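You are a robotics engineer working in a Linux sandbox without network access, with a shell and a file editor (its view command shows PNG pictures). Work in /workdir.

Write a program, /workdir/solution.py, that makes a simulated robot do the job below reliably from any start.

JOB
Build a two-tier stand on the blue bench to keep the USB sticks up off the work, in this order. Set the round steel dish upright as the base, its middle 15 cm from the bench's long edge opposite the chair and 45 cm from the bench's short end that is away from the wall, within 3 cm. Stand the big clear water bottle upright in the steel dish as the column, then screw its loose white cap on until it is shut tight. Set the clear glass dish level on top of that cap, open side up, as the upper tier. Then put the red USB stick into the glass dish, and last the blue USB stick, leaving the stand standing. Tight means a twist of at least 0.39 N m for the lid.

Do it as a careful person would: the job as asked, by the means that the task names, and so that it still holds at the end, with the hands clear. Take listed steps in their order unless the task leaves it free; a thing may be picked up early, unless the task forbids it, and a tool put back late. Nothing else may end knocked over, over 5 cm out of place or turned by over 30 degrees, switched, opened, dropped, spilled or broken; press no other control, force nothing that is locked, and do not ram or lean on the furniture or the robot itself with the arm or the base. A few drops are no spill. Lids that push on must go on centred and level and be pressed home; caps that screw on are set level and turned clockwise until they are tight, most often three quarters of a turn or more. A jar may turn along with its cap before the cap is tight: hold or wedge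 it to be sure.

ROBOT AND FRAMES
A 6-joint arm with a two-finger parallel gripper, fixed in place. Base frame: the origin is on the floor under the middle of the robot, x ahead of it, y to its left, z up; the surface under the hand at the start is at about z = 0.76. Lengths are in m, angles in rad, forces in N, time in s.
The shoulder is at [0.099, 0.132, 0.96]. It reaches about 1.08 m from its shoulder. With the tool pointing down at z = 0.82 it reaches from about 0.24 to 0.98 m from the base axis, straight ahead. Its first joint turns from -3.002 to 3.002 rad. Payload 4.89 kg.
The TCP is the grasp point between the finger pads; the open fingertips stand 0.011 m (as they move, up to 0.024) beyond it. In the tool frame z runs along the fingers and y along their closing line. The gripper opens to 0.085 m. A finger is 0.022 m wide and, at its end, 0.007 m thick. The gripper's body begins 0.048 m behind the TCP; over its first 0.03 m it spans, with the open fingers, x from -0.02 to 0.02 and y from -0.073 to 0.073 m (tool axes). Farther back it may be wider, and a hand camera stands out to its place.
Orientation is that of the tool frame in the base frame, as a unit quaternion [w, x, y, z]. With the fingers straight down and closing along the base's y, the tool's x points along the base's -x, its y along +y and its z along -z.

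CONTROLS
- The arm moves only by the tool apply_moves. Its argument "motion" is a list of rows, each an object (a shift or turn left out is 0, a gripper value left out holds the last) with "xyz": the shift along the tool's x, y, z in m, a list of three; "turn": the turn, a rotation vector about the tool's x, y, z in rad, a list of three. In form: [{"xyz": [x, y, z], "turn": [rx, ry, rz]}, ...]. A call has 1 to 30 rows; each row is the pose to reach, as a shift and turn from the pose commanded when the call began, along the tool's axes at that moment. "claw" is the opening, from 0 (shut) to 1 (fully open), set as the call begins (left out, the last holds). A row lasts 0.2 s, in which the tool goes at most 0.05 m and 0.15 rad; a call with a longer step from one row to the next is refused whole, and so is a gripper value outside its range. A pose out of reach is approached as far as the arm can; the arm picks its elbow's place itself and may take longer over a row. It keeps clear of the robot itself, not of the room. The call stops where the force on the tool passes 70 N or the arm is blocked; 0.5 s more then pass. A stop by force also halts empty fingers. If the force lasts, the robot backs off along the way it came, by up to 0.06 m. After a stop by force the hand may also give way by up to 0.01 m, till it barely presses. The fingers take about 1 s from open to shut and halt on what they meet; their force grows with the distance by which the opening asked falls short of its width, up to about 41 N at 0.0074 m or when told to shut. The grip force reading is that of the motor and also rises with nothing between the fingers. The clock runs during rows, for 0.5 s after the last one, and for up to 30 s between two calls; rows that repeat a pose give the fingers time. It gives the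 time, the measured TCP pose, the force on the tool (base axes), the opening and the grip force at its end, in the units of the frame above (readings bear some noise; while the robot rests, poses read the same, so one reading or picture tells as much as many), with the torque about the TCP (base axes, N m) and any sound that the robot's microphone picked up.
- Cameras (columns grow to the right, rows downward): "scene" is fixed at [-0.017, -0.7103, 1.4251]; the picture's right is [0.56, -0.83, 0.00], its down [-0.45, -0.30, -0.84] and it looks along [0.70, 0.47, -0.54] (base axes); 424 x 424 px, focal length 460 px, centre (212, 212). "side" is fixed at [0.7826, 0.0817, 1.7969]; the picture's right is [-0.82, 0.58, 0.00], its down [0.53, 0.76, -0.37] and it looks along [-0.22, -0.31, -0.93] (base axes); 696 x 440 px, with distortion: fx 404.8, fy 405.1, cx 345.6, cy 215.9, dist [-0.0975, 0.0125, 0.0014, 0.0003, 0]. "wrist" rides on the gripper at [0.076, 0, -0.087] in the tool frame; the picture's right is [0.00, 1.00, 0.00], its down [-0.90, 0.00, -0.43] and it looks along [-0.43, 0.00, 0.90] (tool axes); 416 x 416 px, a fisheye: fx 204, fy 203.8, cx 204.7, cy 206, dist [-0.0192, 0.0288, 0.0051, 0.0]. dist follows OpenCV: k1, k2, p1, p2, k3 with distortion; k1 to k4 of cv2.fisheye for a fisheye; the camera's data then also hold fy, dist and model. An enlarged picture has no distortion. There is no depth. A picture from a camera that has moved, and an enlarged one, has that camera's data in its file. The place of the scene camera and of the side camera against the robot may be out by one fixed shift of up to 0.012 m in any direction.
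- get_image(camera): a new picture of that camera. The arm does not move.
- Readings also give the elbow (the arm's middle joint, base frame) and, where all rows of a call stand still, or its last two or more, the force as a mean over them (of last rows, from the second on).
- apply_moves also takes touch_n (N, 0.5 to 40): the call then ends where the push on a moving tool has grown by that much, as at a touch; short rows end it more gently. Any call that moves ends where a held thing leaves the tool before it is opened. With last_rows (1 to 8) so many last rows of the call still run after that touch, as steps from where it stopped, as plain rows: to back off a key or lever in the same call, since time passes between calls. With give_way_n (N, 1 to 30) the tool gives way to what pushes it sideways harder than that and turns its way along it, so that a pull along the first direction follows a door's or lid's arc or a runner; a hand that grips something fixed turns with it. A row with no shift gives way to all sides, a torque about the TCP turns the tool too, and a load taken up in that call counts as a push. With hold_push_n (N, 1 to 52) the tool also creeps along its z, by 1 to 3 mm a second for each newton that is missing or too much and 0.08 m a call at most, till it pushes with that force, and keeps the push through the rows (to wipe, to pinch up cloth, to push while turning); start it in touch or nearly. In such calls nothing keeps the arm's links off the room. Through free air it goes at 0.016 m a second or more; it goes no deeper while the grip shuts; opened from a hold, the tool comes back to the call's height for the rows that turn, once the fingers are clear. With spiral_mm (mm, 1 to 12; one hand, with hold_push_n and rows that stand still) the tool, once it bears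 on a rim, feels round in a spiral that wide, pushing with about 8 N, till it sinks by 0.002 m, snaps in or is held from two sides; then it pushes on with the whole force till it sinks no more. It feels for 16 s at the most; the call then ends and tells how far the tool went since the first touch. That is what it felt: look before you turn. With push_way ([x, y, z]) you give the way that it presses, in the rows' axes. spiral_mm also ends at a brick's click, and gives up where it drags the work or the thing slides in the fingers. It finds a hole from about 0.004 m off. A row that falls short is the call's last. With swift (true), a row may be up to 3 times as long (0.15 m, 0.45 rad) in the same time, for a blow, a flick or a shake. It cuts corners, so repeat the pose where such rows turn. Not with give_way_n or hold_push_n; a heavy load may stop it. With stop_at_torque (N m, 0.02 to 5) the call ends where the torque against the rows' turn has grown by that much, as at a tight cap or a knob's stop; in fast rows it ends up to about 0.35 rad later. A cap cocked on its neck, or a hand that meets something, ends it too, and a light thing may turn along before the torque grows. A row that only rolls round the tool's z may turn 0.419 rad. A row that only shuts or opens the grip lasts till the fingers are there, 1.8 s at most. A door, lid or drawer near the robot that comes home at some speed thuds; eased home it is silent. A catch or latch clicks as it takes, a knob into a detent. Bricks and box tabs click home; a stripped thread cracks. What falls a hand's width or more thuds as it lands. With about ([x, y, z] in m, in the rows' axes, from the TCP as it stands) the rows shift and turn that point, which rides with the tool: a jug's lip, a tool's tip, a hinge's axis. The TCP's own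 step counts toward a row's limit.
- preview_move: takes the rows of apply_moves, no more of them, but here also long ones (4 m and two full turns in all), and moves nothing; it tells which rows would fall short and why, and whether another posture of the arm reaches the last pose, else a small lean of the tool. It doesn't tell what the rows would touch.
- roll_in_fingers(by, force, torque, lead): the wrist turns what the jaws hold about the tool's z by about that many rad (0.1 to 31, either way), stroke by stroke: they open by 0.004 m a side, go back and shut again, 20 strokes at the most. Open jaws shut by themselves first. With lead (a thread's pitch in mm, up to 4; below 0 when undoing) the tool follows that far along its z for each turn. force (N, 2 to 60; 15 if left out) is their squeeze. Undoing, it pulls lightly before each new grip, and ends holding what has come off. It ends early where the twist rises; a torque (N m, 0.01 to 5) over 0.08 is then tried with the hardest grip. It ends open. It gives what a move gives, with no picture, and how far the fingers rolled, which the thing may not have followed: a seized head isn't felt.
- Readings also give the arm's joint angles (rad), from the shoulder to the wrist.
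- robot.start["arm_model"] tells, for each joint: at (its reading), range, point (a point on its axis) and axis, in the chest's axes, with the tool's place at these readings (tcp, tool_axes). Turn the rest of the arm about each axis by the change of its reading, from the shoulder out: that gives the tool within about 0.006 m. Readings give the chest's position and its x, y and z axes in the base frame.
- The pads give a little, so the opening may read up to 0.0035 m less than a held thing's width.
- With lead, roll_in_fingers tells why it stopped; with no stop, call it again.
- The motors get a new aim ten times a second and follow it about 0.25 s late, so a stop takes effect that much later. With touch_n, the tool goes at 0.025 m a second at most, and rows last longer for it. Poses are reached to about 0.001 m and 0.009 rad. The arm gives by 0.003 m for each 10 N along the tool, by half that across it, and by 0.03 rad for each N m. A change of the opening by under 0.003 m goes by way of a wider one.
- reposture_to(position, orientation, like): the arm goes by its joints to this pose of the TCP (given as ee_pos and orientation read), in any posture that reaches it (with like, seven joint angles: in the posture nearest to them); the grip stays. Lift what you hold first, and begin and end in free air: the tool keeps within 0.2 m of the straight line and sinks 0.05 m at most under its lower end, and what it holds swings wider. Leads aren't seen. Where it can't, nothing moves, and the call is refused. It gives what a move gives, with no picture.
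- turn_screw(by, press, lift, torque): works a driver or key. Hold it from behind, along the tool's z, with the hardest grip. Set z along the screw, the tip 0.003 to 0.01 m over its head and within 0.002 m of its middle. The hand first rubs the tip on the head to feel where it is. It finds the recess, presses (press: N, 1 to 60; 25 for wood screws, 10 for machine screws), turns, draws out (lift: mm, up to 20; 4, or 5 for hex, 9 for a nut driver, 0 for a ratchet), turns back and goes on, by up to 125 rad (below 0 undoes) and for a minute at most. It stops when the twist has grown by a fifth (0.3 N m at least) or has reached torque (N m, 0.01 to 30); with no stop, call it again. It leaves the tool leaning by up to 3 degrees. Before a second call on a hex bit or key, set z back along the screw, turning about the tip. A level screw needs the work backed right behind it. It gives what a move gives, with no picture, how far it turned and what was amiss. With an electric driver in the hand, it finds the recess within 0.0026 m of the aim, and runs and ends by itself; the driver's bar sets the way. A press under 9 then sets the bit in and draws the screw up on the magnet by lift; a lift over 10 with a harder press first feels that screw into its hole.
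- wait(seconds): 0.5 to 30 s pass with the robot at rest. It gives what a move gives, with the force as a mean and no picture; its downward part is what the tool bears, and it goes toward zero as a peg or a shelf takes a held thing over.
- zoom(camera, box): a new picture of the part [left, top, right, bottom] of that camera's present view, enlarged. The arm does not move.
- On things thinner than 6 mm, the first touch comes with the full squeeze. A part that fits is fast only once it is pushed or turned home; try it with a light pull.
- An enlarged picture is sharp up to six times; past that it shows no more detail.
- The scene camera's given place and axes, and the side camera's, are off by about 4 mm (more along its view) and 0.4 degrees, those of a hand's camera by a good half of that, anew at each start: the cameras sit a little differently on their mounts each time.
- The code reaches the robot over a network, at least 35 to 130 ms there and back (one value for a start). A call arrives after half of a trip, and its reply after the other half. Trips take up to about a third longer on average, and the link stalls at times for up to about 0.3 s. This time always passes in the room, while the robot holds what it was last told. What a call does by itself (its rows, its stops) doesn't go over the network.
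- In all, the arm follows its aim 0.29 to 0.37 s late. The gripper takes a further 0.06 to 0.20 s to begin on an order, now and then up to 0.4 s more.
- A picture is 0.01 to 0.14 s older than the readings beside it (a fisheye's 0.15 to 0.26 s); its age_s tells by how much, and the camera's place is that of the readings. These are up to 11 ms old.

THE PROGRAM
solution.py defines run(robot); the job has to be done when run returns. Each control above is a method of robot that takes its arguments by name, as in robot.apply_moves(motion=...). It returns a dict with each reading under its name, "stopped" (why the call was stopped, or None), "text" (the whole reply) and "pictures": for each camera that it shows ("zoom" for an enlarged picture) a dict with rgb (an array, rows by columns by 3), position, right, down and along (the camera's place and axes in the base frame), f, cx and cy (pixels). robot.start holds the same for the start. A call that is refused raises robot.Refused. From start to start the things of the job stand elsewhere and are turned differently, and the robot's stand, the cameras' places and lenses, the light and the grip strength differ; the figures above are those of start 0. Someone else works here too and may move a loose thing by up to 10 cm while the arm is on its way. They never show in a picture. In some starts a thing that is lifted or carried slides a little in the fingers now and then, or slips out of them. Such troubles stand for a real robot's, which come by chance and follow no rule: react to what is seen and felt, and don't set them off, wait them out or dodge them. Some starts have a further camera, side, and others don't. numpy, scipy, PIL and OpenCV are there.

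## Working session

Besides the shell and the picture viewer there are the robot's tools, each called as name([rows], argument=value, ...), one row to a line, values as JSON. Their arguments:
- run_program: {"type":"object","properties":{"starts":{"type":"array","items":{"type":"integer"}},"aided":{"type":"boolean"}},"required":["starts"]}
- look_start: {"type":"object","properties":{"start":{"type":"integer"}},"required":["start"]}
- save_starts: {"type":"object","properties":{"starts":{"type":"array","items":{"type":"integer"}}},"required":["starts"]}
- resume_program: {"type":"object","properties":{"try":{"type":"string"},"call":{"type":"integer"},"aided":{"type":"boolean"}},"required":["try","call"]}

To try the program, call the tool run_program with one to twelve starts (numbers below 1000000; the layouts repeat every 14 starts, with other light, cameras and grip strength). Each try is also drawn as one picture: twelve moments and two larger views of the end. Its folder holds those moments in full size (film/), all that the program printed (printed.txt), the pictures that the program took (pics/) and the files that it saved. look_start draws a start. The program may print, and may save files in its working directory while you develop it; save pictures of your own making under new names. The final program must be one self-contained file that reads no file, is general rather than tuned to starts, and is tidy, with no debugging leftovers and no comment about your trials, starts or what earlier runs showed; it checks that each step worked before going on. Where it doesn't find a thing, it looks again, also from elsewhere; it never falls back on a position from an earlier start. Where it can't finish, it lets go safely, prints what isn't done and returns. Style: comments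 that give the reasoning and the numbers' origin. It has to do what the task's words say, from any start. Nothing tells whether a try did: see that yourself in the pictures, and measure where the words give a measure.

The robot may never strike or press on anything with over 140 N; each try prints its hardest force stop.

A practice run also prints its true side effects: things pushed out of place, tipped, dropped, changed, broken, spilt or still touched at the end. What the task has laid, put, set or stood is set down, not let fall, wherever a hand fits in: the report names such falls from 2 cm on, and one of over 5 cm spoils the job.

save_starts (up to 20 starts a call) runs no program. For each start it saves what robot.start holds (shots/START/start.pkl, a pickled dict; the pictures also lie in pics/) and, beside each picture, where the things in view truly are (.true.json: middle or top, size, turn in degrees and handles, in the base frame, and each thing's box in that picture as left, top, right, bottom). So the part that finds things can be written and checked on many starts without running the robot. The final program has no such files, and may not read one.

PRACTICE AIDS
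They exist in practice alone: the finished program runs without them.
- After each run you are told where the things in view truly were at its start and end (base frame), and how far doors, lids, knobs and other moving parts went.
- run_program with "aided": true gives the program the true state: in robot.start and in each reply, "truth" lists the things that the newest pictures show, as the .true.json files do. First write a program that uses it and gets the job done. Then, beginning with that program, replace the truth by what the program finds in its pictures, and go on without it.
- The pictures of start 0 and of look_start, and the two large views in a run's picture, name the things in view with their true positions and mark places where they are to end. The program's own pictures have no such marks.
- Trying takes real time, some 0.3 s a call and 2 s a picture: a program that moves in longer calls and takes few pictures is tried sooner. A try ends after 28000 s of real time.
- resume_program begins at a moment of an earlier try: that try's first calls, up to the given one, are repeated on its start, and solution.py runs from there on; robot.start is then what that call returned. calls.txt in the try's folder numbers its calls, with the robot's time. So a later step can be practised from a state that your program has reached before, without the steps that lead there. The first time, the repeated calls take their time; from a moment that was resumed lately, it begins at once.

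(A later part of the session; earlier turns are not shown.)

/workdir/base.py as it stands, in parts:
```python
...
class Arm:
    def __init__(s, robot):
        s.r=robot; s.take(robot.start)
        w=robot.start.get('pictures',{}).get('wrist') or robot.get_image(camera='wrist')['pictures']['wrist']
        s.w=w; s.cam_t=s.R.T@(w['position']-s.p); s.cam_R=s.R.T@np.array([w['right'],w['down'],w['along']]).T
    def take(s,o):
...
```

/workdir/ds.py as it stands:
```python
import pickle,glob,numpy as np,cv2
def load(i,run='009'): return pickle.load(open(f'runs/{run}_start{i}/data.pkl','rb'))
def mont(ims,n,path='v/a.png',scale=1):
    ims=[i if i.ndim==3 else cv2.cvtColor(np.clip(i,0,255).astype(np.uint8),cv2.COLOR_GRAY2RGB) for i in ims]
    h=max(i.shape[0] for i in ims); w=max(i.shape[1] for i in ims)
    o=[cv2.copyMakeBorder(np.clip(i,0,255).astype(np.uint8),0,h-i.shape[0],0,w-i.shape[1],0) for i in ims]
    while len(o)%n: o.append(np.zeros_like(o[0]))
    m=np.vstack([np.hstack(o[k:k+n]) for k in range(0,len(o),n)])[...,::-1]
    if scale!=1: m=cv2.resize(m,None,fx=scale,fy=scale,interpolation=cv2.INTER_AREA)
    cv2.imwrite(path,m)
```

View /workdir/v/a.png

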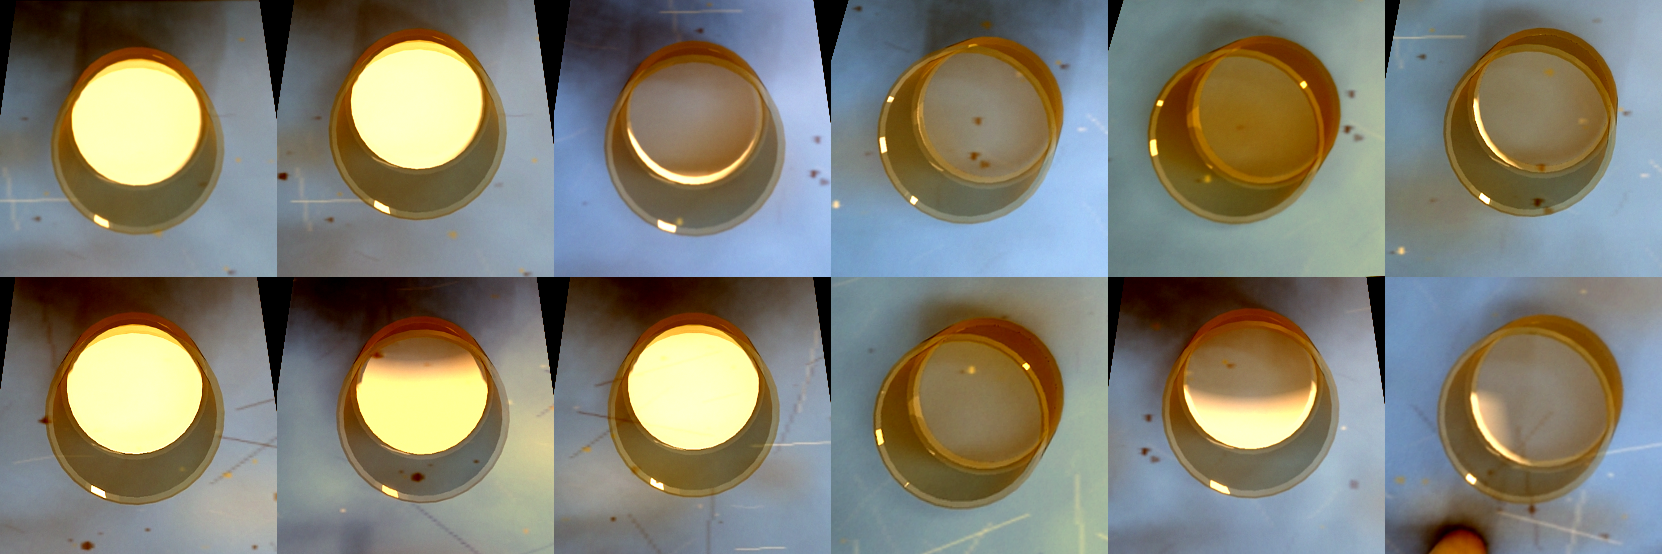

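```bash
cd /workdir; mkdir -p parts; cat > parts/10_head.py <<'E'
"""Build a two-tier stand on the blue bench: steel dish, capped bottle, glass dish, two USB sticks.

Everything is found with the hand camera. A sweep along the bench gives its corner, the things of
the job and a map of the clutter; each thing is then measured again close up just before it is
taken, in the fingers just before it is set down, and once more where it stands.
Lengths are in m, angles in rad, forces in N.
"""
from dataclasses import dataclass, replace

import cv2
import numpy as np
from scipy.optimize import least_squares
from scipy.spatial import cKDTree
from scipy.spatial.transform import Rotation

UP = np.array([0.0, 0.0, 1.0])
TOOL_DOWN = np.diag([-1.0, 1.0, -1.0])      # fingers down, closing along the base's y


def rot(vector):
    return Rotation.from_rotvec(vector).as_matrix()


def heading(angle):
    return np.array([np.cos(angle), np.sin(angle), 0.0])


def ramp(x, zero, one):
    return np.clip((x - zero) / (one - zero), 0.0, 1.0)

E
cat > parts/20_vision.py <<'E'

# ------------------------------------------------------------------------------------ pictures

def project(pic, points):
    """Pixel (column, row) of base-frame points, in a fisheye picture or an enlarged one."""
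    d = np.asarray(points) - pic["position"]
    x, y, z = d @ pic["right"], d @ pic["down"], d @ pic["along"]
    if pic.get("model") == "fisheye":
        r = np.hypot(x, y) + 1e-12
        t = np.arctan2(r, z)
        scale = t * (1 + sum(k * t ** (2 * i + 2) for i, k in enumerate(pic["dist"]))) / r
    else:
        scale = 1 / np.maximum(z, 1e-6)
    return np.stack([pic["cx"] + pic["f"] * x * scale,
                     pic["cy"] + pic.get("fy", pic["f"]) * y * scale], -1)


def relative_colours(pic):
    """Log of each pixel's colour over the bench's, which takes out exposure and colour cast."""
    if "relative" not in pic:
        rgb = pic["rgb"].astype(np.float32) + 4
        r, g, b = np.moveaxis(rgb, -1, 0)
        blue = (b > 1.55 * r) & (b > 1.2 * g) & (b > 110)
        bench = np.median(rgb[blue], 0) if blue.mean() > 0.01 else np.float32([95, 145, 225])
        pic["relative"] = np.log(rgb / bench)
    return pic["relative"]


def sample(pic, points):
    """Relative colours at a 2-D array of points, and which of them the picture shows."""
    px = project(pic, points).astype(np.float32) - 0.5      # pixel centres lie at halves
    rows, cols = pic["rgb"].shape[:2]
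    seen = (px.min(-1) > 1) & (px[..., 0] < cols - 2) & (px[..., 1] < pic.get("free_rows", rows - 2))
    if pic.get("model") == "fisheye":                       # black beyond the lens's circle
        seen &= np.hypot(px[..., 0] - pic["cx"], px[..., 1] - pic["cy"]) < 1.03 * pic["f"]
    colours = cv2.remap(relative_colours(pic), px[..., 0], px[..., 1], cv2.INTER_LINEAR,
                        borderMode=cv2.BORDER_REPLICATE)
    return colours, seen


def colour_classes(colours):
    """Memberships from 0 to 1. Measured tint (red over blue, against the bench's): bench and its
    shadows 0, glass 0.15, blue stick 0.3, white and steel 0.85, red stick 1.7."""
    r, light, b = np.moveaxis(colours, -1, 0)
    tint = r - b
    grey = ramp(tint, 0.4, 0.6) * ramp(tint, 1.35, 1.15) * ramp(light, -1.3, -1.0)
    return {"bench": ramp(np.abs(tint), 0.2, 0.12) * ramp(light, -0.75, -0.55) * ramp(light - b, 0.25, 0.15),
            "hazy": ramp(tint, 0.03, 0.12) * ramp(tint, 0.95, 0.75) * ramp(light, -0.5, -0.3),
            "navy": ramp(tint, 0.1, 0.2) * ramp(tint, 0.65, 0.5) * ramp(light, -0.02, -0.12)
                    * ramp(light, -0.95, -0.75),
            "grey": grey,
            "white": grey * ramp(light, -0.05, 0.15),
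            "red": ramp(tint, 0.95, 1.25) * ramp(r - light, 0.65, 0.85)}


def edge_field(colours):
    """Edge direction as a doubled angle (either contrast counts), scaled by the edges nearby so
    that the faint rim of glass weighs as much as a white cap's."""
    smooth = cv2.GaussianBlur(colours, (0, 0), 0.9)
    gradient = (cv2.Sobel(smooth, -1, 0, 1) + 1j * cv2.Sobel(smooth, -1, 1, 0)) / 8
    energy = (np.abs(gradient) ** 2).sum(-1)
    floor = 0.007 ** 2                                      # some three times the grain's slope
    field = (gradient ** 2).sum(-1) / (0.5 * energy + cv2.GaussianBlur(energy, (0, 0), 2.0) + floor)
    return {"edge_cos": field.real, "edge_sin": field.imag}


# A shape is a list of terms (cue, height over the thing's foot, points, normals, weight): what a
# picture should show at those points when it is flattened onto the plane at that height.

def circle(radius, z, weight):
    a = np.linspace(0, 2 * np.pi, 360, endpoint=False)
    return "edge", z, radius * np.exp(1j * a), a, weight


def band(cue, inner, outer, z, weight):
    grid = np.add.outer(*np.outer([1, 1j], np.linspace(-outer, outer, 241))).ravel()
    return cue, z, grid[(abs(grid) >= inner) & (abs(grid) <= outer)], None, weight


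def patch(cue, x0, x1, half_width, z, weight, skip=0.0):
    grid = np.add.outer(np.linspace(x0, x1, 161), 1j * np.linspace(-half_width, half_width, 81)).ravel()
    return cue, z, grid[abs(grid.imag) >= skip], None, weight


def sides(x0, x1, half_width, z, weight):
    x = np.linspace(x0, x1, 120)
    return "edge", z, np.r_[x + 1j * half_width, x - 1j * half_width], np.full(240, np.pi / 2), weight


def end(x, half_width, z, weight):
    return "edge", z, x + 1j * np.linspace(-half_width, half_width, 60), np.zeros(60), weight


def stick_shape(cue):
    """A 45 x 18 mm coloured body and a 13 x 12 mm steel plug, which points along +x."""
    z = 0.006
    return [patch(cue, -0.028, 0.015, 0.008, z, 0.45), patch("grey", 0.017, 0.028, 0.005, z, 0.2),
            patch(cue, -0.028, 0.028, 0.016, z, -0.45, skip=0.011),
            patch(cue, -0.036, -0.031, 0.008, z, -0.1), patch("grey", 0.031, 0.036, 0.005, z, -0.05),
            sides(-0.025, 0.013, 0.009, z, 0.2), end(-0.029, 0.006, z, 0.075), end(0.029, 0.005, z, 0.075)]


def kernel(points, weights, res, reach):
    """The weighted points spread bilinearly over a square grid."""
    out = np.zeros((2 * reach + 1,) * 2, np.float32)
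    x, y = points.real / res + reach, points.imag / res + reach
    i, j = x.astype(int), y.astype(int)
    for di, wi in ((0, 1 - (x - i)), (1, x - i)):
        for dj, wj in ((0, 1 - (y - j)), (1, y - j)):
            np.add.at(out, (i + di, j + dj), weights * wi * wj)
    return out


def plane_grid(origin, axes, counts, res):
    u, v = (np.arange(-n, n + 1) * res for n in counts)
    return origin + u[:, None, None] * axes[:, 0] + v[None, :, None] * axes[:, 1]


def plane_cues(pics, grid):
    """Each cue on a grid of points, as a mean over the pictures that show the point."""
    total, count = {}, 0
    for pic in pics:
        colours, seen = sample(pic, grid)
        count = count + seen
        for cue, value in {**colour_classes(colours), **edge_field(colours)}.items():
            total[cue] = total.get(cue, 0) + value * seen
    return {cue: (value / np.maximum(count, 1)).astype(np.float32) for cue, value in total.items()}


def summit(values):
    """Offset of a parabola's top from the middle of three values."""
    bend = values[0] - 2 * values[1] + values[2]
    return float(np.clip(0.5 * (values[0] - values[2]) / bend, -1, 1)) if bend < 0 else 0.0


def match(pics, shape, origin, half, res, angles=(0.0,), axes=np.eye(3), count=1):
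    """The best places for a shape's foot within `half` of origin, on the plane of the first two
    axes, as a list of (score, point, angle). A perfect match scores about 1."""
    reach = int(max(abs(term[2]).max() for term in shape) / res) + 2
    counts = (np.broadcast_to(half, 2) / res).astype(int) + 1
    grid = plane_grid(origin, axes, counts + reach, res)
    cues = {z: plane_cues(pics, grid + z * axes[:, 2]) for z in {term[1] for term in shape}}
    scores = []
    for angle in angles:
        kernels = {}
        for cue, z, points, normals, weight in shape:
            parts = {cue: 1.0} if normals is None else {"edge_cos": np.cos(2 * (normals + angle)),
                                                        "edge_sin": np.sin(2 * (normals + angle))}
            for part, w in parts.items():
                k = kernel(points * np.exp(1j * angle), w * weight / len(points), res, reach)
                kernels[z, part] = kernels.get((z, part), 0) + k
        scores.append(sum(cv2.filter2D(cues[z][part], -1, k) for (z, part), k in kernels.items()))
    scores = np.array(scores)
    best = np.full(grid.shape[:2], -np.inf)
    best[reach:-reach, reach:-reach] = scores.max(0)[reach:-reach, reach:-reach]
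    found = []
    for _ in range(count):
        i, j = np.unravel_index(best.argmax(), best.shape)
        a = scores[:, i, j].argmax()
        shift = summit(scores[a, i - 1:i + 2, j]) * axes[:, 0] + summit(scores[a, i, j - 1:j + 2]) * axes[:, 1]
        angle = angles[a]
        if 0 < a < len(angles) - 1:
            angle += summit(scores[a - 1:a + 2, i, j]) * (angles[1] - angles[0])
        found.append((float(best[i, j]), grid[i, j] + res * shift, angle))
        best[np.linalg.norm(grid - grid[i, j], axis=-1) < 0.03] = -np.inf
    return found

E
cat > shapes_try.py <<'E'
SH={'ring':[circle(.016,.169,.25),circle(.0132,.169,.25),band('white',.0136,.0156,.169,.5),band('white',0,.011,.169,-.3),band('white',.018,.023,.169,-.2)],
 'steel parts dish':[circle(.0413,.017,.5),band('grey',0,.039,.017,.5),band('grey',.044,.05,.017,-.4)],
 'glass dish':[circle(.0345,.03,.35),circle(.0323,.03,.15),circle(.0345,0.001,.15),circle(.031,.004,.1),band('hazy',0,.032,.016,.25),band('hazy',.04,.048,.016,-.15),band('grey',.034,.042,.03,-.3)],
 'lid':[circle(.016,.016,.4),band('white',0,.015,.016,.6),band('white',.018,.023,.016,-.6)],
 'u0':stick_shape('red'),'u1':stick_shape('navy')}
E
cat > t4.py <<'E'
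from ds import *
import time,sys
for f in ['parts/10_head.py','parts/20_vision.py','shapes_try.py']: exec(open(f).read())
np.set_printoptions(linewidth=200,precision=1,suppress=True)
for kind in ['plain','survey']:
  print(kind)
  for i in range(12):
    D=load(i); T=D['T']; st=[t for t in D['start']['truth'] if 'top' in t][0]['top']
    pics=[e['pic'] for e in D['pics'] if e['tag']==kind]
    if kind=='plain':
        for p in pics: p['free_rows']=226
    s=f'{i:2d} '; t0=time.time()
    for n,sh in SH.items():
        c=np.array(T[n if n!='ring' else 'distilled water bottle']['centre'])
        r=match(pics,sh,np.array([st[0]+.04,st[1]+.4,.76]),(.17,.55),.0015,np.arange(36)*np.pi/18 if n[0]=='u' else (0.,),count=3)
        good=[x for x in r if np.linalg.norm(x[1][:2]-c[:2])<.012]; bad=[x for x in r if np.linalg.norm(x[1][:2]-c[:2])>=.012]
        s+=f"{n[:5]} {good[0][0] if good else -1:.2f}/{bad[0][0]:.2f} | "
    print(s,round(time.time()-t0,1))
E
python3 t4.py
```

```text
plain
 0 ring 0.50/0.23 | steel 0.81/0.44 | glass 0.64/0.32 | lid 0.89/0.38 | u0 0.65/0.31 | u1 0.42/0.37 |  19.2
 1 ring 0.42/0.17 | steel 0.85/0.42 | glass 0.58/0.28 | lid 0.92/0.38 | u0 0.75/0.33 | u1 0.47/0.37 |  17.3
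 2 ring 0.39/0.25 | steel 0.79/0.43 | glass 0.61/0.42 | lid 0.62/0.37 | u0 0.56/0.31 | u1 0.35/0.35 |  16.8
 3 ring 0.27/0.18 | steel 0.86/0.42 | glass 0.59/0.36 | lid 0.85/0.38 | u0 0.69/0.32 | u1 0.46/0.38 |  15.9
 4 ring 0.42/0.19 | steel 0.74/0.37 | glass 0.55/0.50 | lid 0.83/0.39 | u0 0.46/0.30 | u1 -1.00/0.36 |  16.7
 5 ring 0.49/0.19 | steel 0.89/0.40 | glass 0.61/0.31 | lid 0.94/0.43 | u0 0.75/0.36 | u1 0.51/0.38 |  16.0
 6 ring 0.28/0.21 | steel 0.85/0.40 | glass 0.70/0.24 | lid 0.84/0.40 | u0 0.73/0.33 | u1 0.47/0.34 |  16.3
 7 ring 0.74/0.27 | steel 0.87/0.39 | glass 0.59/0.41 | lid 0.74/0.41 | u0 0.64/0.31 | u1 0.35/0.35 |  17.0
 8 ring 0.57/0.21 | steel 0.81/0.42 | glass 0.64/0.26 | lid 0.90/0.42 | u0 0.72/0.34 | u1 0.49/0.35 |  16.1
 9 ring 0.45/0.28 | steel 0.80/0.36 | glass 0.47/0.51 | lid 0.74/0.39 | u0 0.57/0.29 | u1 -1.00/0.38 |  18.4
10 ring 0.42/0.23 | steel 0.83/0.41 | glass 0.61/0.35 | lid 0.88/0.39 | u0 0.52/0.33 | u1 0.37/0.36 |  13.7
11 ring 0.30/0.18 | steel 0.85/0.44 | glass 0.58/0.30 | lid 0.80/0.39 | u0 0.65/0.33 | u1 0.45/0.39 |  17.8
survey
 0 ring 0.64/0.26 | steel 0.88/0.42 | glass 0.66/0.30 | lid 0.97/0.41 | u0 0.83/0.38 | u1 0.54/0.35 |  16.9
 1 ring 0.64/0.25 | steel 0.92/0.44 | glass 0.57/0.30 | lid 1.00/0.43 | u0 0.89/0.39 | u1 0.60/0.46 |  13.0
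 2 ring 0.60/0.29 | steel 0.88/0.41 | glass 0.60/0.37 | lid 0.91/0.37 | u0 0.79/0.36 | u1 0.50/0.38 |  16.0
 3 ring 0.41/0.26 | steel 0.88/0.44 | glass 0.58/0.30 | lid 0.93/0.40 | u0 0.83/0.36 | u1 0.51/0.38 |  12.0
 4 ring 0.62/0.25 | steel 0.85/0.43 | glass 0.58/0.48 | lid 0.90/0.43 | u0 0.66/0.37 | u1 0.53/0.43 |  11.6
 5 ring 0.61/0.22 | steel 0.92/0.38 | glass 0.59/0.30 | lid 0.97/0.47 | u0 0.87/0.40 | u1 0.49/0.43 |  11.3
 6 ring 0.35/0.22 | steel 0.92/0.38 | glass 0.72/0.29 | lid 0.93/0.44 | u0 0.80/0.38 | u1 0.56/0.36 |  11.0
 7 ring 0.76/0.24 | steel 0.91/0.39 | glass 0.71/0.32 | lid 0.92/0.45 | u0 0.79/0.38 | u1 0.52/0.42 |  11.1
 8 ring 0.64/0.22 | steel 0.84/0.40 | glass 0.72/0.31 | lid 0.96/0.45 | u0 0.81/0.41 | u1 0.55/0.39 |  13.1
 9 ring 0.65/0.21 | steel 0.91/0.36 | glass 0.59/0.33 | lid 0.99/0.44 | u0 0.84/0.37 | u1 0.50/0.44 |  15.6
10 ring 0.52/0.25 | steel 0.89/0.39 | glass 0.69/0.31 | lid 0.98/0.50 | u0 0.82/0.39 | u1 0.57/0.43 |  14.3
11 ring 0.38/0.29 | steel 0.89/0.42 | glass 0.61/0.31 | lid 0.92/0.43 | u0 0.77/0.35 | u1 0.59/0.36 |  15.6
```

```bash
cd /workdir; python3 - <<'E'
s=open('parts/20_vision.py').read()
old=s[s.index("    out = np.zeros((2 * reach + 1,) * 2, np.float32)"):s.index("def plane_grid")]
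new='''    size = 2 * reach + 1
    x, y = points.real / res + reach, points.imag / res + reach
    i, j = x.astype(int), y.astype(int)
    out = sum(np.bincount((i + di) * size + j + dj, weights * wi * wj, size * size)
              for di, wi in ((0, 1 - (x - i)), (1, x - i)) for dj, wj in ((0, 1 - (y - j)), (1, y - j)))
    return out.reshape(size, size).astype(np.float32)


'''
open('parts/20_vision.py','w').write(s.replace(old,new))
E
cat > t5.py <<'E'
from ds import *
import time,sys
for f in ['parts/10_head.py','parts/20_vision.py','shapes_try.py']: exec(open(f).read())
np.set_printoptions(linewidth=200,precision=1,suppress=True)
def corrected(pic,e):
    C=np.array([pic['right'],pic['down'],pic['along']]).T; N=C@rot(e[3:6])
    return dict(pic,position=pic['position']+C@e[:3],right=N[:,0],down=N[:,1],along=N[:,2])
def calib(D,use=range(7),verbose=False):
    c=np.array(D['T']['distilled water bottle']['centre']); c[2]=.76
    pics=[e['pic'] for e in D['pics'] if e['tag']=='ring']; pics=[pics[k] for k in use]
    x=np.r_[np.zeros(6),c+[0,0,.169]]
    for it in range(2):
        px=[];sc=[]
        for p in pics:
            q=corrected(p,x); s,P,_=match([q],SH['ring'],x[6:]-.169*UP,.008,.0003)[0]; px.append(project(q,P+.169*UP)); sc.append(s)
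        def res(x):
            r=[(project(corrected(p,x),x[6:])-u)/p['f']*np.linalg.norm(x[6:]-p['position'])/.0002 for p,u in zip(pics,px)]
            return np.r_[np.ravel(r),x[:3]/.002,x[3:6]/.003]
        o=least_squares(res,x,x_scale=.001); x=o.x
    if verbose: print('t',x[:3]*1e3,'r',np.degrees(x[3:6])*10,'ring',(x[6:]-c)*1e3,'maxres mm %.2f'%(abs(o.fun[:-6]).max()*.2),np.array(sc)*10)
    return x
if __name__=='__main__':
  X={}
  for i in range(12):
    D=load(i); x=X[i]=calib(D,verbose=True); T=D['T']; s='    '
    for e in D['pics']:
        n=e['tag']
        if n in T:
            c=np.array(T[n]['centre']); c[2]=.76; q=corrected(e['pic'],x)
            sc,P,a=match([q],SH[n],c,.012,.001,np.arange(36)*np.pi/18 if n[0]=='u' else (0.,))[0]
            sc,P,a=match([q],SH[n],P,.003,.0004,a+np.arange(-3,4)*.03 if n[0]=='u' else (0.,))[0]
            s+=f"{n[:2]} {sc:.2f}{(P-c)[:2]*1e3}"+(f"{(np.degrees(a)-T[n]['yaw']+90)%180-90:.0f}" if n[0]=='u' else '')+' '
    print(s)
  pickle.dump(X,open('cal009.pkl','wb'))
E
time python3 t5.py
```

```text
t [ 0.8 -1.4 -2.3] r [ 0.6  0.6 -0.2] ring [  1.4   0.3 172.7] maxres mm 0.16 [9.3 8.4 8.9 8.9 9.2 9.1 8.2]
    st 0.94[1.2 1.1] st 0.95[0.6 0.4] gl 0.74[1.8 0.8] gl 0.61[2.3 0.9] li 0.99[1.2 0.8] li 0.96[1.  0.5] u0 0.92[1.8 0.9]0 u1 0.80[0.5 1.3]-1 
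t [0.2 2.3 3.7] r [-0.8  1.1  0.6] ring [ -0.9   1.5 172.9] maxres mm 0.29 [9.4 8.5 8.2 8.8 9.  8.8 8.6]
    st 0.96[-1.1  1.7] st 0.95[-1.5  1.5] gl 0.75[-0.1  1.5] gl 0.62[0.2 1.6] li 0.99[-0.9  1.7] li 0.96[-0.9  1.1] u0 0.93[-0.8  1.6]-0 u0 0.89[-0.4  1.3]-0 u1 0.76[-0.6  1.6]-1 u1 0.78[0.2 1.3]-0 
t [-0.7 -1.1  5.1] r [ 0.8  0.  -0.2] ring [  1.2   0.2 172.6] maxres mm 0.23 [9.7 9.5 8.6 9.4 9.6 9.5 9. ]
    st 0.93[0.7 0.9] st 0.96[0.3 0.3] gl 0.67[ 2.4 -0.4] gl 0.66[1.3 0.5] li 0.99[1.2 0.4] u0 0.90[1.3 0.5]0 u1 0.74[0.5 1.2]-2 u1 0.78[1.6 0.2]0 
t [-1.1  2.   6. ] r [-0.7 -0.2 -0.7] ring [  1.4  -0.8 173.2] maxres mm 0.16 [9.6 8.2 8.9 9.  9.6 9.4 9. ]
    st 0.94[ 1.6 -0.7] gl 0.65[ 1.7 -0.9] gl 0.66[ 2.  -0.6] li 0.99[ 1.7 -0.9] u0 0.93[ 1.9 -0.6]-1 u0 0.89[ 2.2 -0.7]-0 u1 0.82[ 1.5 -1. ]0 
t [1.7 0.5 1.6] r [-0.6  1.6  1.9] ring [  0.2  -0.8 172.7] maxres mm 0.23 [9.3 8.6 8.6 8.7 9.3 9.  8.9]
    st 0.90[-0.7 -1. ] st 0.96[-0.3 -0.7] gl 0.65[-0.5 -1.6] gl 0.66[-0.3 -0.6] li 1.00[-0.4 -1.2] u0 0.89[-0.3 -1.1]-0 u1 0.63[-1.1 -2. ]1 u1 0.68[ 1.3 -0.9]-1 
t [-0.5  2.3 -1.3] r [ 0.  -0.7 -0.5] ring [ -1.2   1.1 172.7] maxres mm 0.14 [9.6 8.3 8.7 8.6 9.3 9.  8.7]
    st 0.94[-1.6  1.3] st 0.96[-1.6  1.2] gl 0.68[-0.8  1.3] gl 0.68[-0.7  1.6] li 0.97[-1.4  1. ] li 0.93[-1.6  1.1] u0 0.94[-1.3  1. ]-0 u1 0.80[-2.4  0.9]-0 
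t [ 0.8 -0.2  3.9] r [-0.5 -0.7 -0.7] ring [ -0.8  -0.7 172.8] maxres mm 0.34 [8.6 7.7 7.7 7.6 8.7 8.3 8.5]
    st 0.96[-1.4 -0.6] st 0.95[-1.3 -0.4] gl 0.76[-1.  -0.7] gl 0.61[ 0.3 -0.8] li 0.98[-1.2 -0.6] li 0.94[-1.1 -0.7] u0 0.93[-1.2 -0.8]-1 u1 0.78[ 0.  -0.2]0 
t [-1.5 -0.8 -2.7] r [-0.4  0.5  0.2] ring [ -1.    1.4 173.1] maxres mm 0.22 [9.6 9.3 7.8 9.2 9.4 9.2 8.9]
    st 0.94[-0.7  1.6] st 0.90[-1.3  1.4] gl 0.70[0.  1.5] gl 0.60[-0.3  2.1] li 0.99[-0.6  1.7] u0 0.94[-0.4  1.4]-0 u1 0.69[-1.2  2.1]1 u1 0.63[0.4 1.3]0 
t [ 0.6  0.8 -2. ] r [-0.2 -0.9 -0.1] ring [ -1.1   0.6 172.5] maxres mm 0.23 [9.4 8.1 8.4 8.1 9.5 9.1 8.1]
    st 0.93[-1.7  0.3] gl 0.74[-0.7  0.3] gl 0.64[-0.3  0.7] li 0.97[-1.4 -0.1] li 0.94[-1.2  0.9] u0 0.93[-1.1 -0.1]-0 u0 0.90[-0.6  0.4]-0 u1 0.74[-1. -2.]1 
t [ 1.  -1.5  0.3] r [0.7 0.3 0.7] ring [ -0.3  -0.8 172.5] maxres mm 0.16 [9.5 9.  7.8 9.3 9.5 9.3 8.9]
    st 0.92[-0.8 -0.8] st 0.95[-0.9 -0.5] gl 0.67[-0.1 -1.3] li 0.98[-0.5 -0.8] u0 0.93[-0.1 -0.9]1 u1 0.63[-0.2 -1.2]-0 
t [-0.   1.9  2.3] r [-1.3  0.5 -0.5] ring [ -0.9   1.8 173.5] maxres mm 0.30 [8.5 7.6 7.4 8.6 9.1 9.  8.8]
    st 0.92[-0.9  2.1] st 0.89[-1.   1.8] gl 0.76[0.4 2.2] gl 0.65[0.9 2. ] li 0.99[-0.6  2.4] u0 0.94[-0.3  2.2]1 u1 0.76[-0.3  2. ]0 u1 0.73[0.7 2.1]1 
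t [-1.4 -0.8  5.7] r [-0.8 -0.7 -1.3] ring [  0.7   0.8 172.5] maxres mm 0.21 [9.2 6.8 9.  9.  9.8 9.6 9.2]
    st 0.93[0.2 0.9] st 0.95[0.1 0.7] gl 0.64[0.6 0.7] li 0.98[0.4 0.4] u0 0.94[0.7 0.4]0 u1 0.75[1.2 0.9]-0 u1 0.78[1.6 0.6]-0 
real	0m55.809s
user	0m54.859s
sys	0m0.823s
```

```bash
cd /workdir; cat > t6.py <<'E'
from t5 import *
X=pickle.load(open('cal009.pkl','rb'))
rs=np.arange(.024,.046,.0002); zs=np.arange(-.002,.036,.001)
acc={n:np.zeros((len(zs),len(rs))) for n in ['glass dish','steel parts dish']}; cnt={n:0 for n in acc}
sticks={'u0':[],'u1':[]}
a=np.linspace(0,2*np.pi,180,endpoint=False)
for i in range(12):
    D=load(i); x=X[i]; T=D['T']
    offs=[x[6:8]-T['distilled water bottle']['centre'][:2]]
    for n in ['lid','u0']:
        e=[e for e in D['pics'] if e['tag']==n][0]; c=np.array(T[n]['centre']); c[2]=.76
        r=match([corrected(e['pic'],x)],SH[n],c,.005,.0005,(np.radians(T[n]['yaw']),np.radians(T[n]['yaw'])+np.pi) if n=='u0' else (0.,))[0]; offs.append((r[1]-c)[:2])
    off=np.r_[np.mean(offs,0),0]
    for e in D['pics']:
        n=e['tag']
        if n in acc and np.linalg.norm(e['p']-T[n]['centre'])<.2:
            c=np.array(T[n]['centre'])+off; q=corrected(e['pic'],x); cnt[n]+=1
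            for k,z in enumerate(zs):
                c[2]=.76+z; cu=plane_cues([q],plane_grid(c,np.eye(3),(170,170),.0003))
                u=(170+np.outer(rs,np.cos(a))/.0003).astype(np.float32); v=(170+np.outer(rs,np.sin(a))/.0003).astype(np.float32)
                acc[n][k]+=(cv2.remap(cu['edge_cos'],v,u,1)*np.cos(2*a)+cv2.remap(cu['edge_sin'],v,u,1)*np.sin(2*a)).mean(1)
        if n in sticks:
            c=np.array(T[n]['centre'])+off; c[2]=.766; q=corrected(e['pic'],x); an=np.radians(T[n]['yaw'])
            co,_=sample(q,plane_grid(c,rot([0,0,an]),(200,80),.0002)); sticks[n].append(co)
ims=[]
for n in acc:
    m=acc[n]/cnt[n]
    from scipy.ndimage import maximum_filter
    for k,j in zip(*np.nonzero((m==maximum_filter(m,5))&(m>.25))): print(n,'z %.4f r %.4f %.2f'%(zs[k],rs[j],m[k,j]))
    ims.append(cv2.resize(m*300,None,fx=4,fy=10,interpolation=0))
for n in sticks:
    m=np.mean(sticks[n],0); ims.append(np.exp(m)*[95,145,225])
    g=np.abs(np.gradient(m[:,65:95].mean(1),axis=0)).sum(-1); print(n,'x edges',[(k-200)*.2 for k in range(1,400) if g[k]>g[k-1] and g[k]>=g[k+1] and g[k]>.04])
    g=np.abs(np.gradient(m[150:250].mean(0),axis=0)).sum(-1); print(n,'y edges',[(k-80)*.2 for k in range(1,160) if g[k]>g[k-1] and g[k]>=g[k+1] and g[k]>.04])
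mont(ims,4)
E
time python3 t6.py
```

```text
glass dish z 0.0000 r 0.0332 0.58
glass dish z 0.0010 r 0.0298 0.40
glass dish z 0.0040 r 0.0284 0.39
glass dish z 0.0040 r 0.0338 0.68
glass dish z 0.0050 r 0.0308 0.65
glass dish z 0.0080 r 0.0292 0.57
glass dish z 0.0080 r 0.0318 0.46
glass dish z 0.0110 r 0.0298 0.51
glass dish z 0.0120 r 0.0268 0.37
glass dish z 0.0150 r 0.0276 0.38
glass dish z 0.0250 r 0.0302 0.25
glass dish z 0.0250 r 0.0354 0.42
glass dish z 0.0270 r 0.0342 0.48
glass dish z 0.0310 r 0.0318 0.72
glass dish z 0.0310 r 0.0350 0.70
glass dish z 0.0340 r 0.0328 0.54
steel parts dish z -0.0020 r 0.0354 0.56
steel parts dish z -0.0020 r 0.0384 0.54
steel parts dish z -0.0020 r 0.0406 0.47
steel parts dish z 0.0000 r 0.0320 0.68
steel parts dish z 0.0000 r 0.0432 0.38
steel parts dish z 0.0010 r 0.0458 0.34
steel parts dish z 0.0020 r 0.0418 0.39
steel parts dish z 0.0040 r 0.0366 0.62
steel parts dish z 0.0040 r 0.0440 0.42
steel parts dish z 0.0050 r 0.0400 0.43
steel parts dish z 0.0060 r 0.0304 0.53
steel parts dish z 0.0060 r 0.0426 0.38
steel parts dish z 0.0070 r 0.0372 0.57
steel parts dish z 0.0080 r 0.0346 0.66
steel parts dish z 0.0090 r 0.0406 0.39
steel parts dish z 0.0100 r 0.0334 0.67
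steel parts dish z 0.0110 r 0.0448 0.50
steel parts dish z 0.0120 r 0.0318 0.56
steel parts dish z 0.0120 r 0.0442 0.50
steel parts dish z 0.0130 r 0.0436 0.51
steel parts dish z 0.0140 r 0.0306 0.53
steel parts dish z 0.0140 r 0.0342 0.54
steel parts dish z 0.0140 r 0.0376 0.49
steel parts dish z 0.0160 r 0.0364 0.48
steel parts dish z 0.0160 r 0.0416 0.79
steel parts dish z 0.0170 r 0.0444 0.33
steel parts dish z 0.0180 r 0.0352 0.49
steel parts dish z 0.0190 r 0.0404 0.58
steel parts dish z 0.0190 r 0.0458 0.31
steel parts dish z 0.0220 r 0.0292 0.35
steel parts dish z 0.0230 r 0.0286 0.34
steel parts dish z 0.0230 r 0.0318 0.33
steel parts dish z 0.0240 r 0.0280 0.33
steel parts dish z 0.0240 r 0.0312 0.33
steel parts dish z 0.0240 r 0.0368 0.54
steel parts dish z 0.0240 r 0.0430 0.40
steel parts dish z 0.0260 r 0.0416 0.32
steel parts dish z 0.0270 r 0.0408 0.32
steel parts dish z 0.0280 r 0.0286 0.30
steel parts dish z 0.0300 r 0.0326 0.40
steel parts dish z 0.0300 r 0.0388 0.37
steel parts dish z 0.0310 r 0.0382 0.37
steel parts dish z 0.0330 r 0.0306 0.39
u0 x edges [-28.8, -27.200000000000003, -19.400000000000002, -17.6, -16.6, -15.600000000000001, -12.8, -10.4, -9.200000000000001, -7.800000000000001, -6.4, -5.4, -4.4, -3.0, -1.6, 14.0, 15.8, 22.200000000000003, 24.0, 27.8, 29.0]
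u0 y edges [-10.8, -9.0, -6.6000000000000005, -3.8000000000000003, -2.4000000000000004, 2.0, 2.8000000000000003, 6.800000000000001, 9.0, 11.200000000000001]
u1 x edges [-29.8, -28.200000000000003, -27.0, -19.6, -17.8, -14.200000000000001, -13.0, -10.0, -7.6000000000000005, -5.0, -3.8000000000000003, -1.6, 13.8, 14.200000000000001, 15.600000000000001, 18.2, 20.200000000000003, 20.8, 21.8, 23.200000000000003, 26.8, 27.8, 28.6, 30.400000000000002, 31.6]
u1 y edges [-10.200000000000001, -9.0, -7.800000000000001, -6.800000000000001, -2.6, 2.4000000000000004, 7.2, 8.200000000000001, 9.4, 10.600000000000001]
real	0m40.243s
user	0m40.212s
sys	0m1.202s
```

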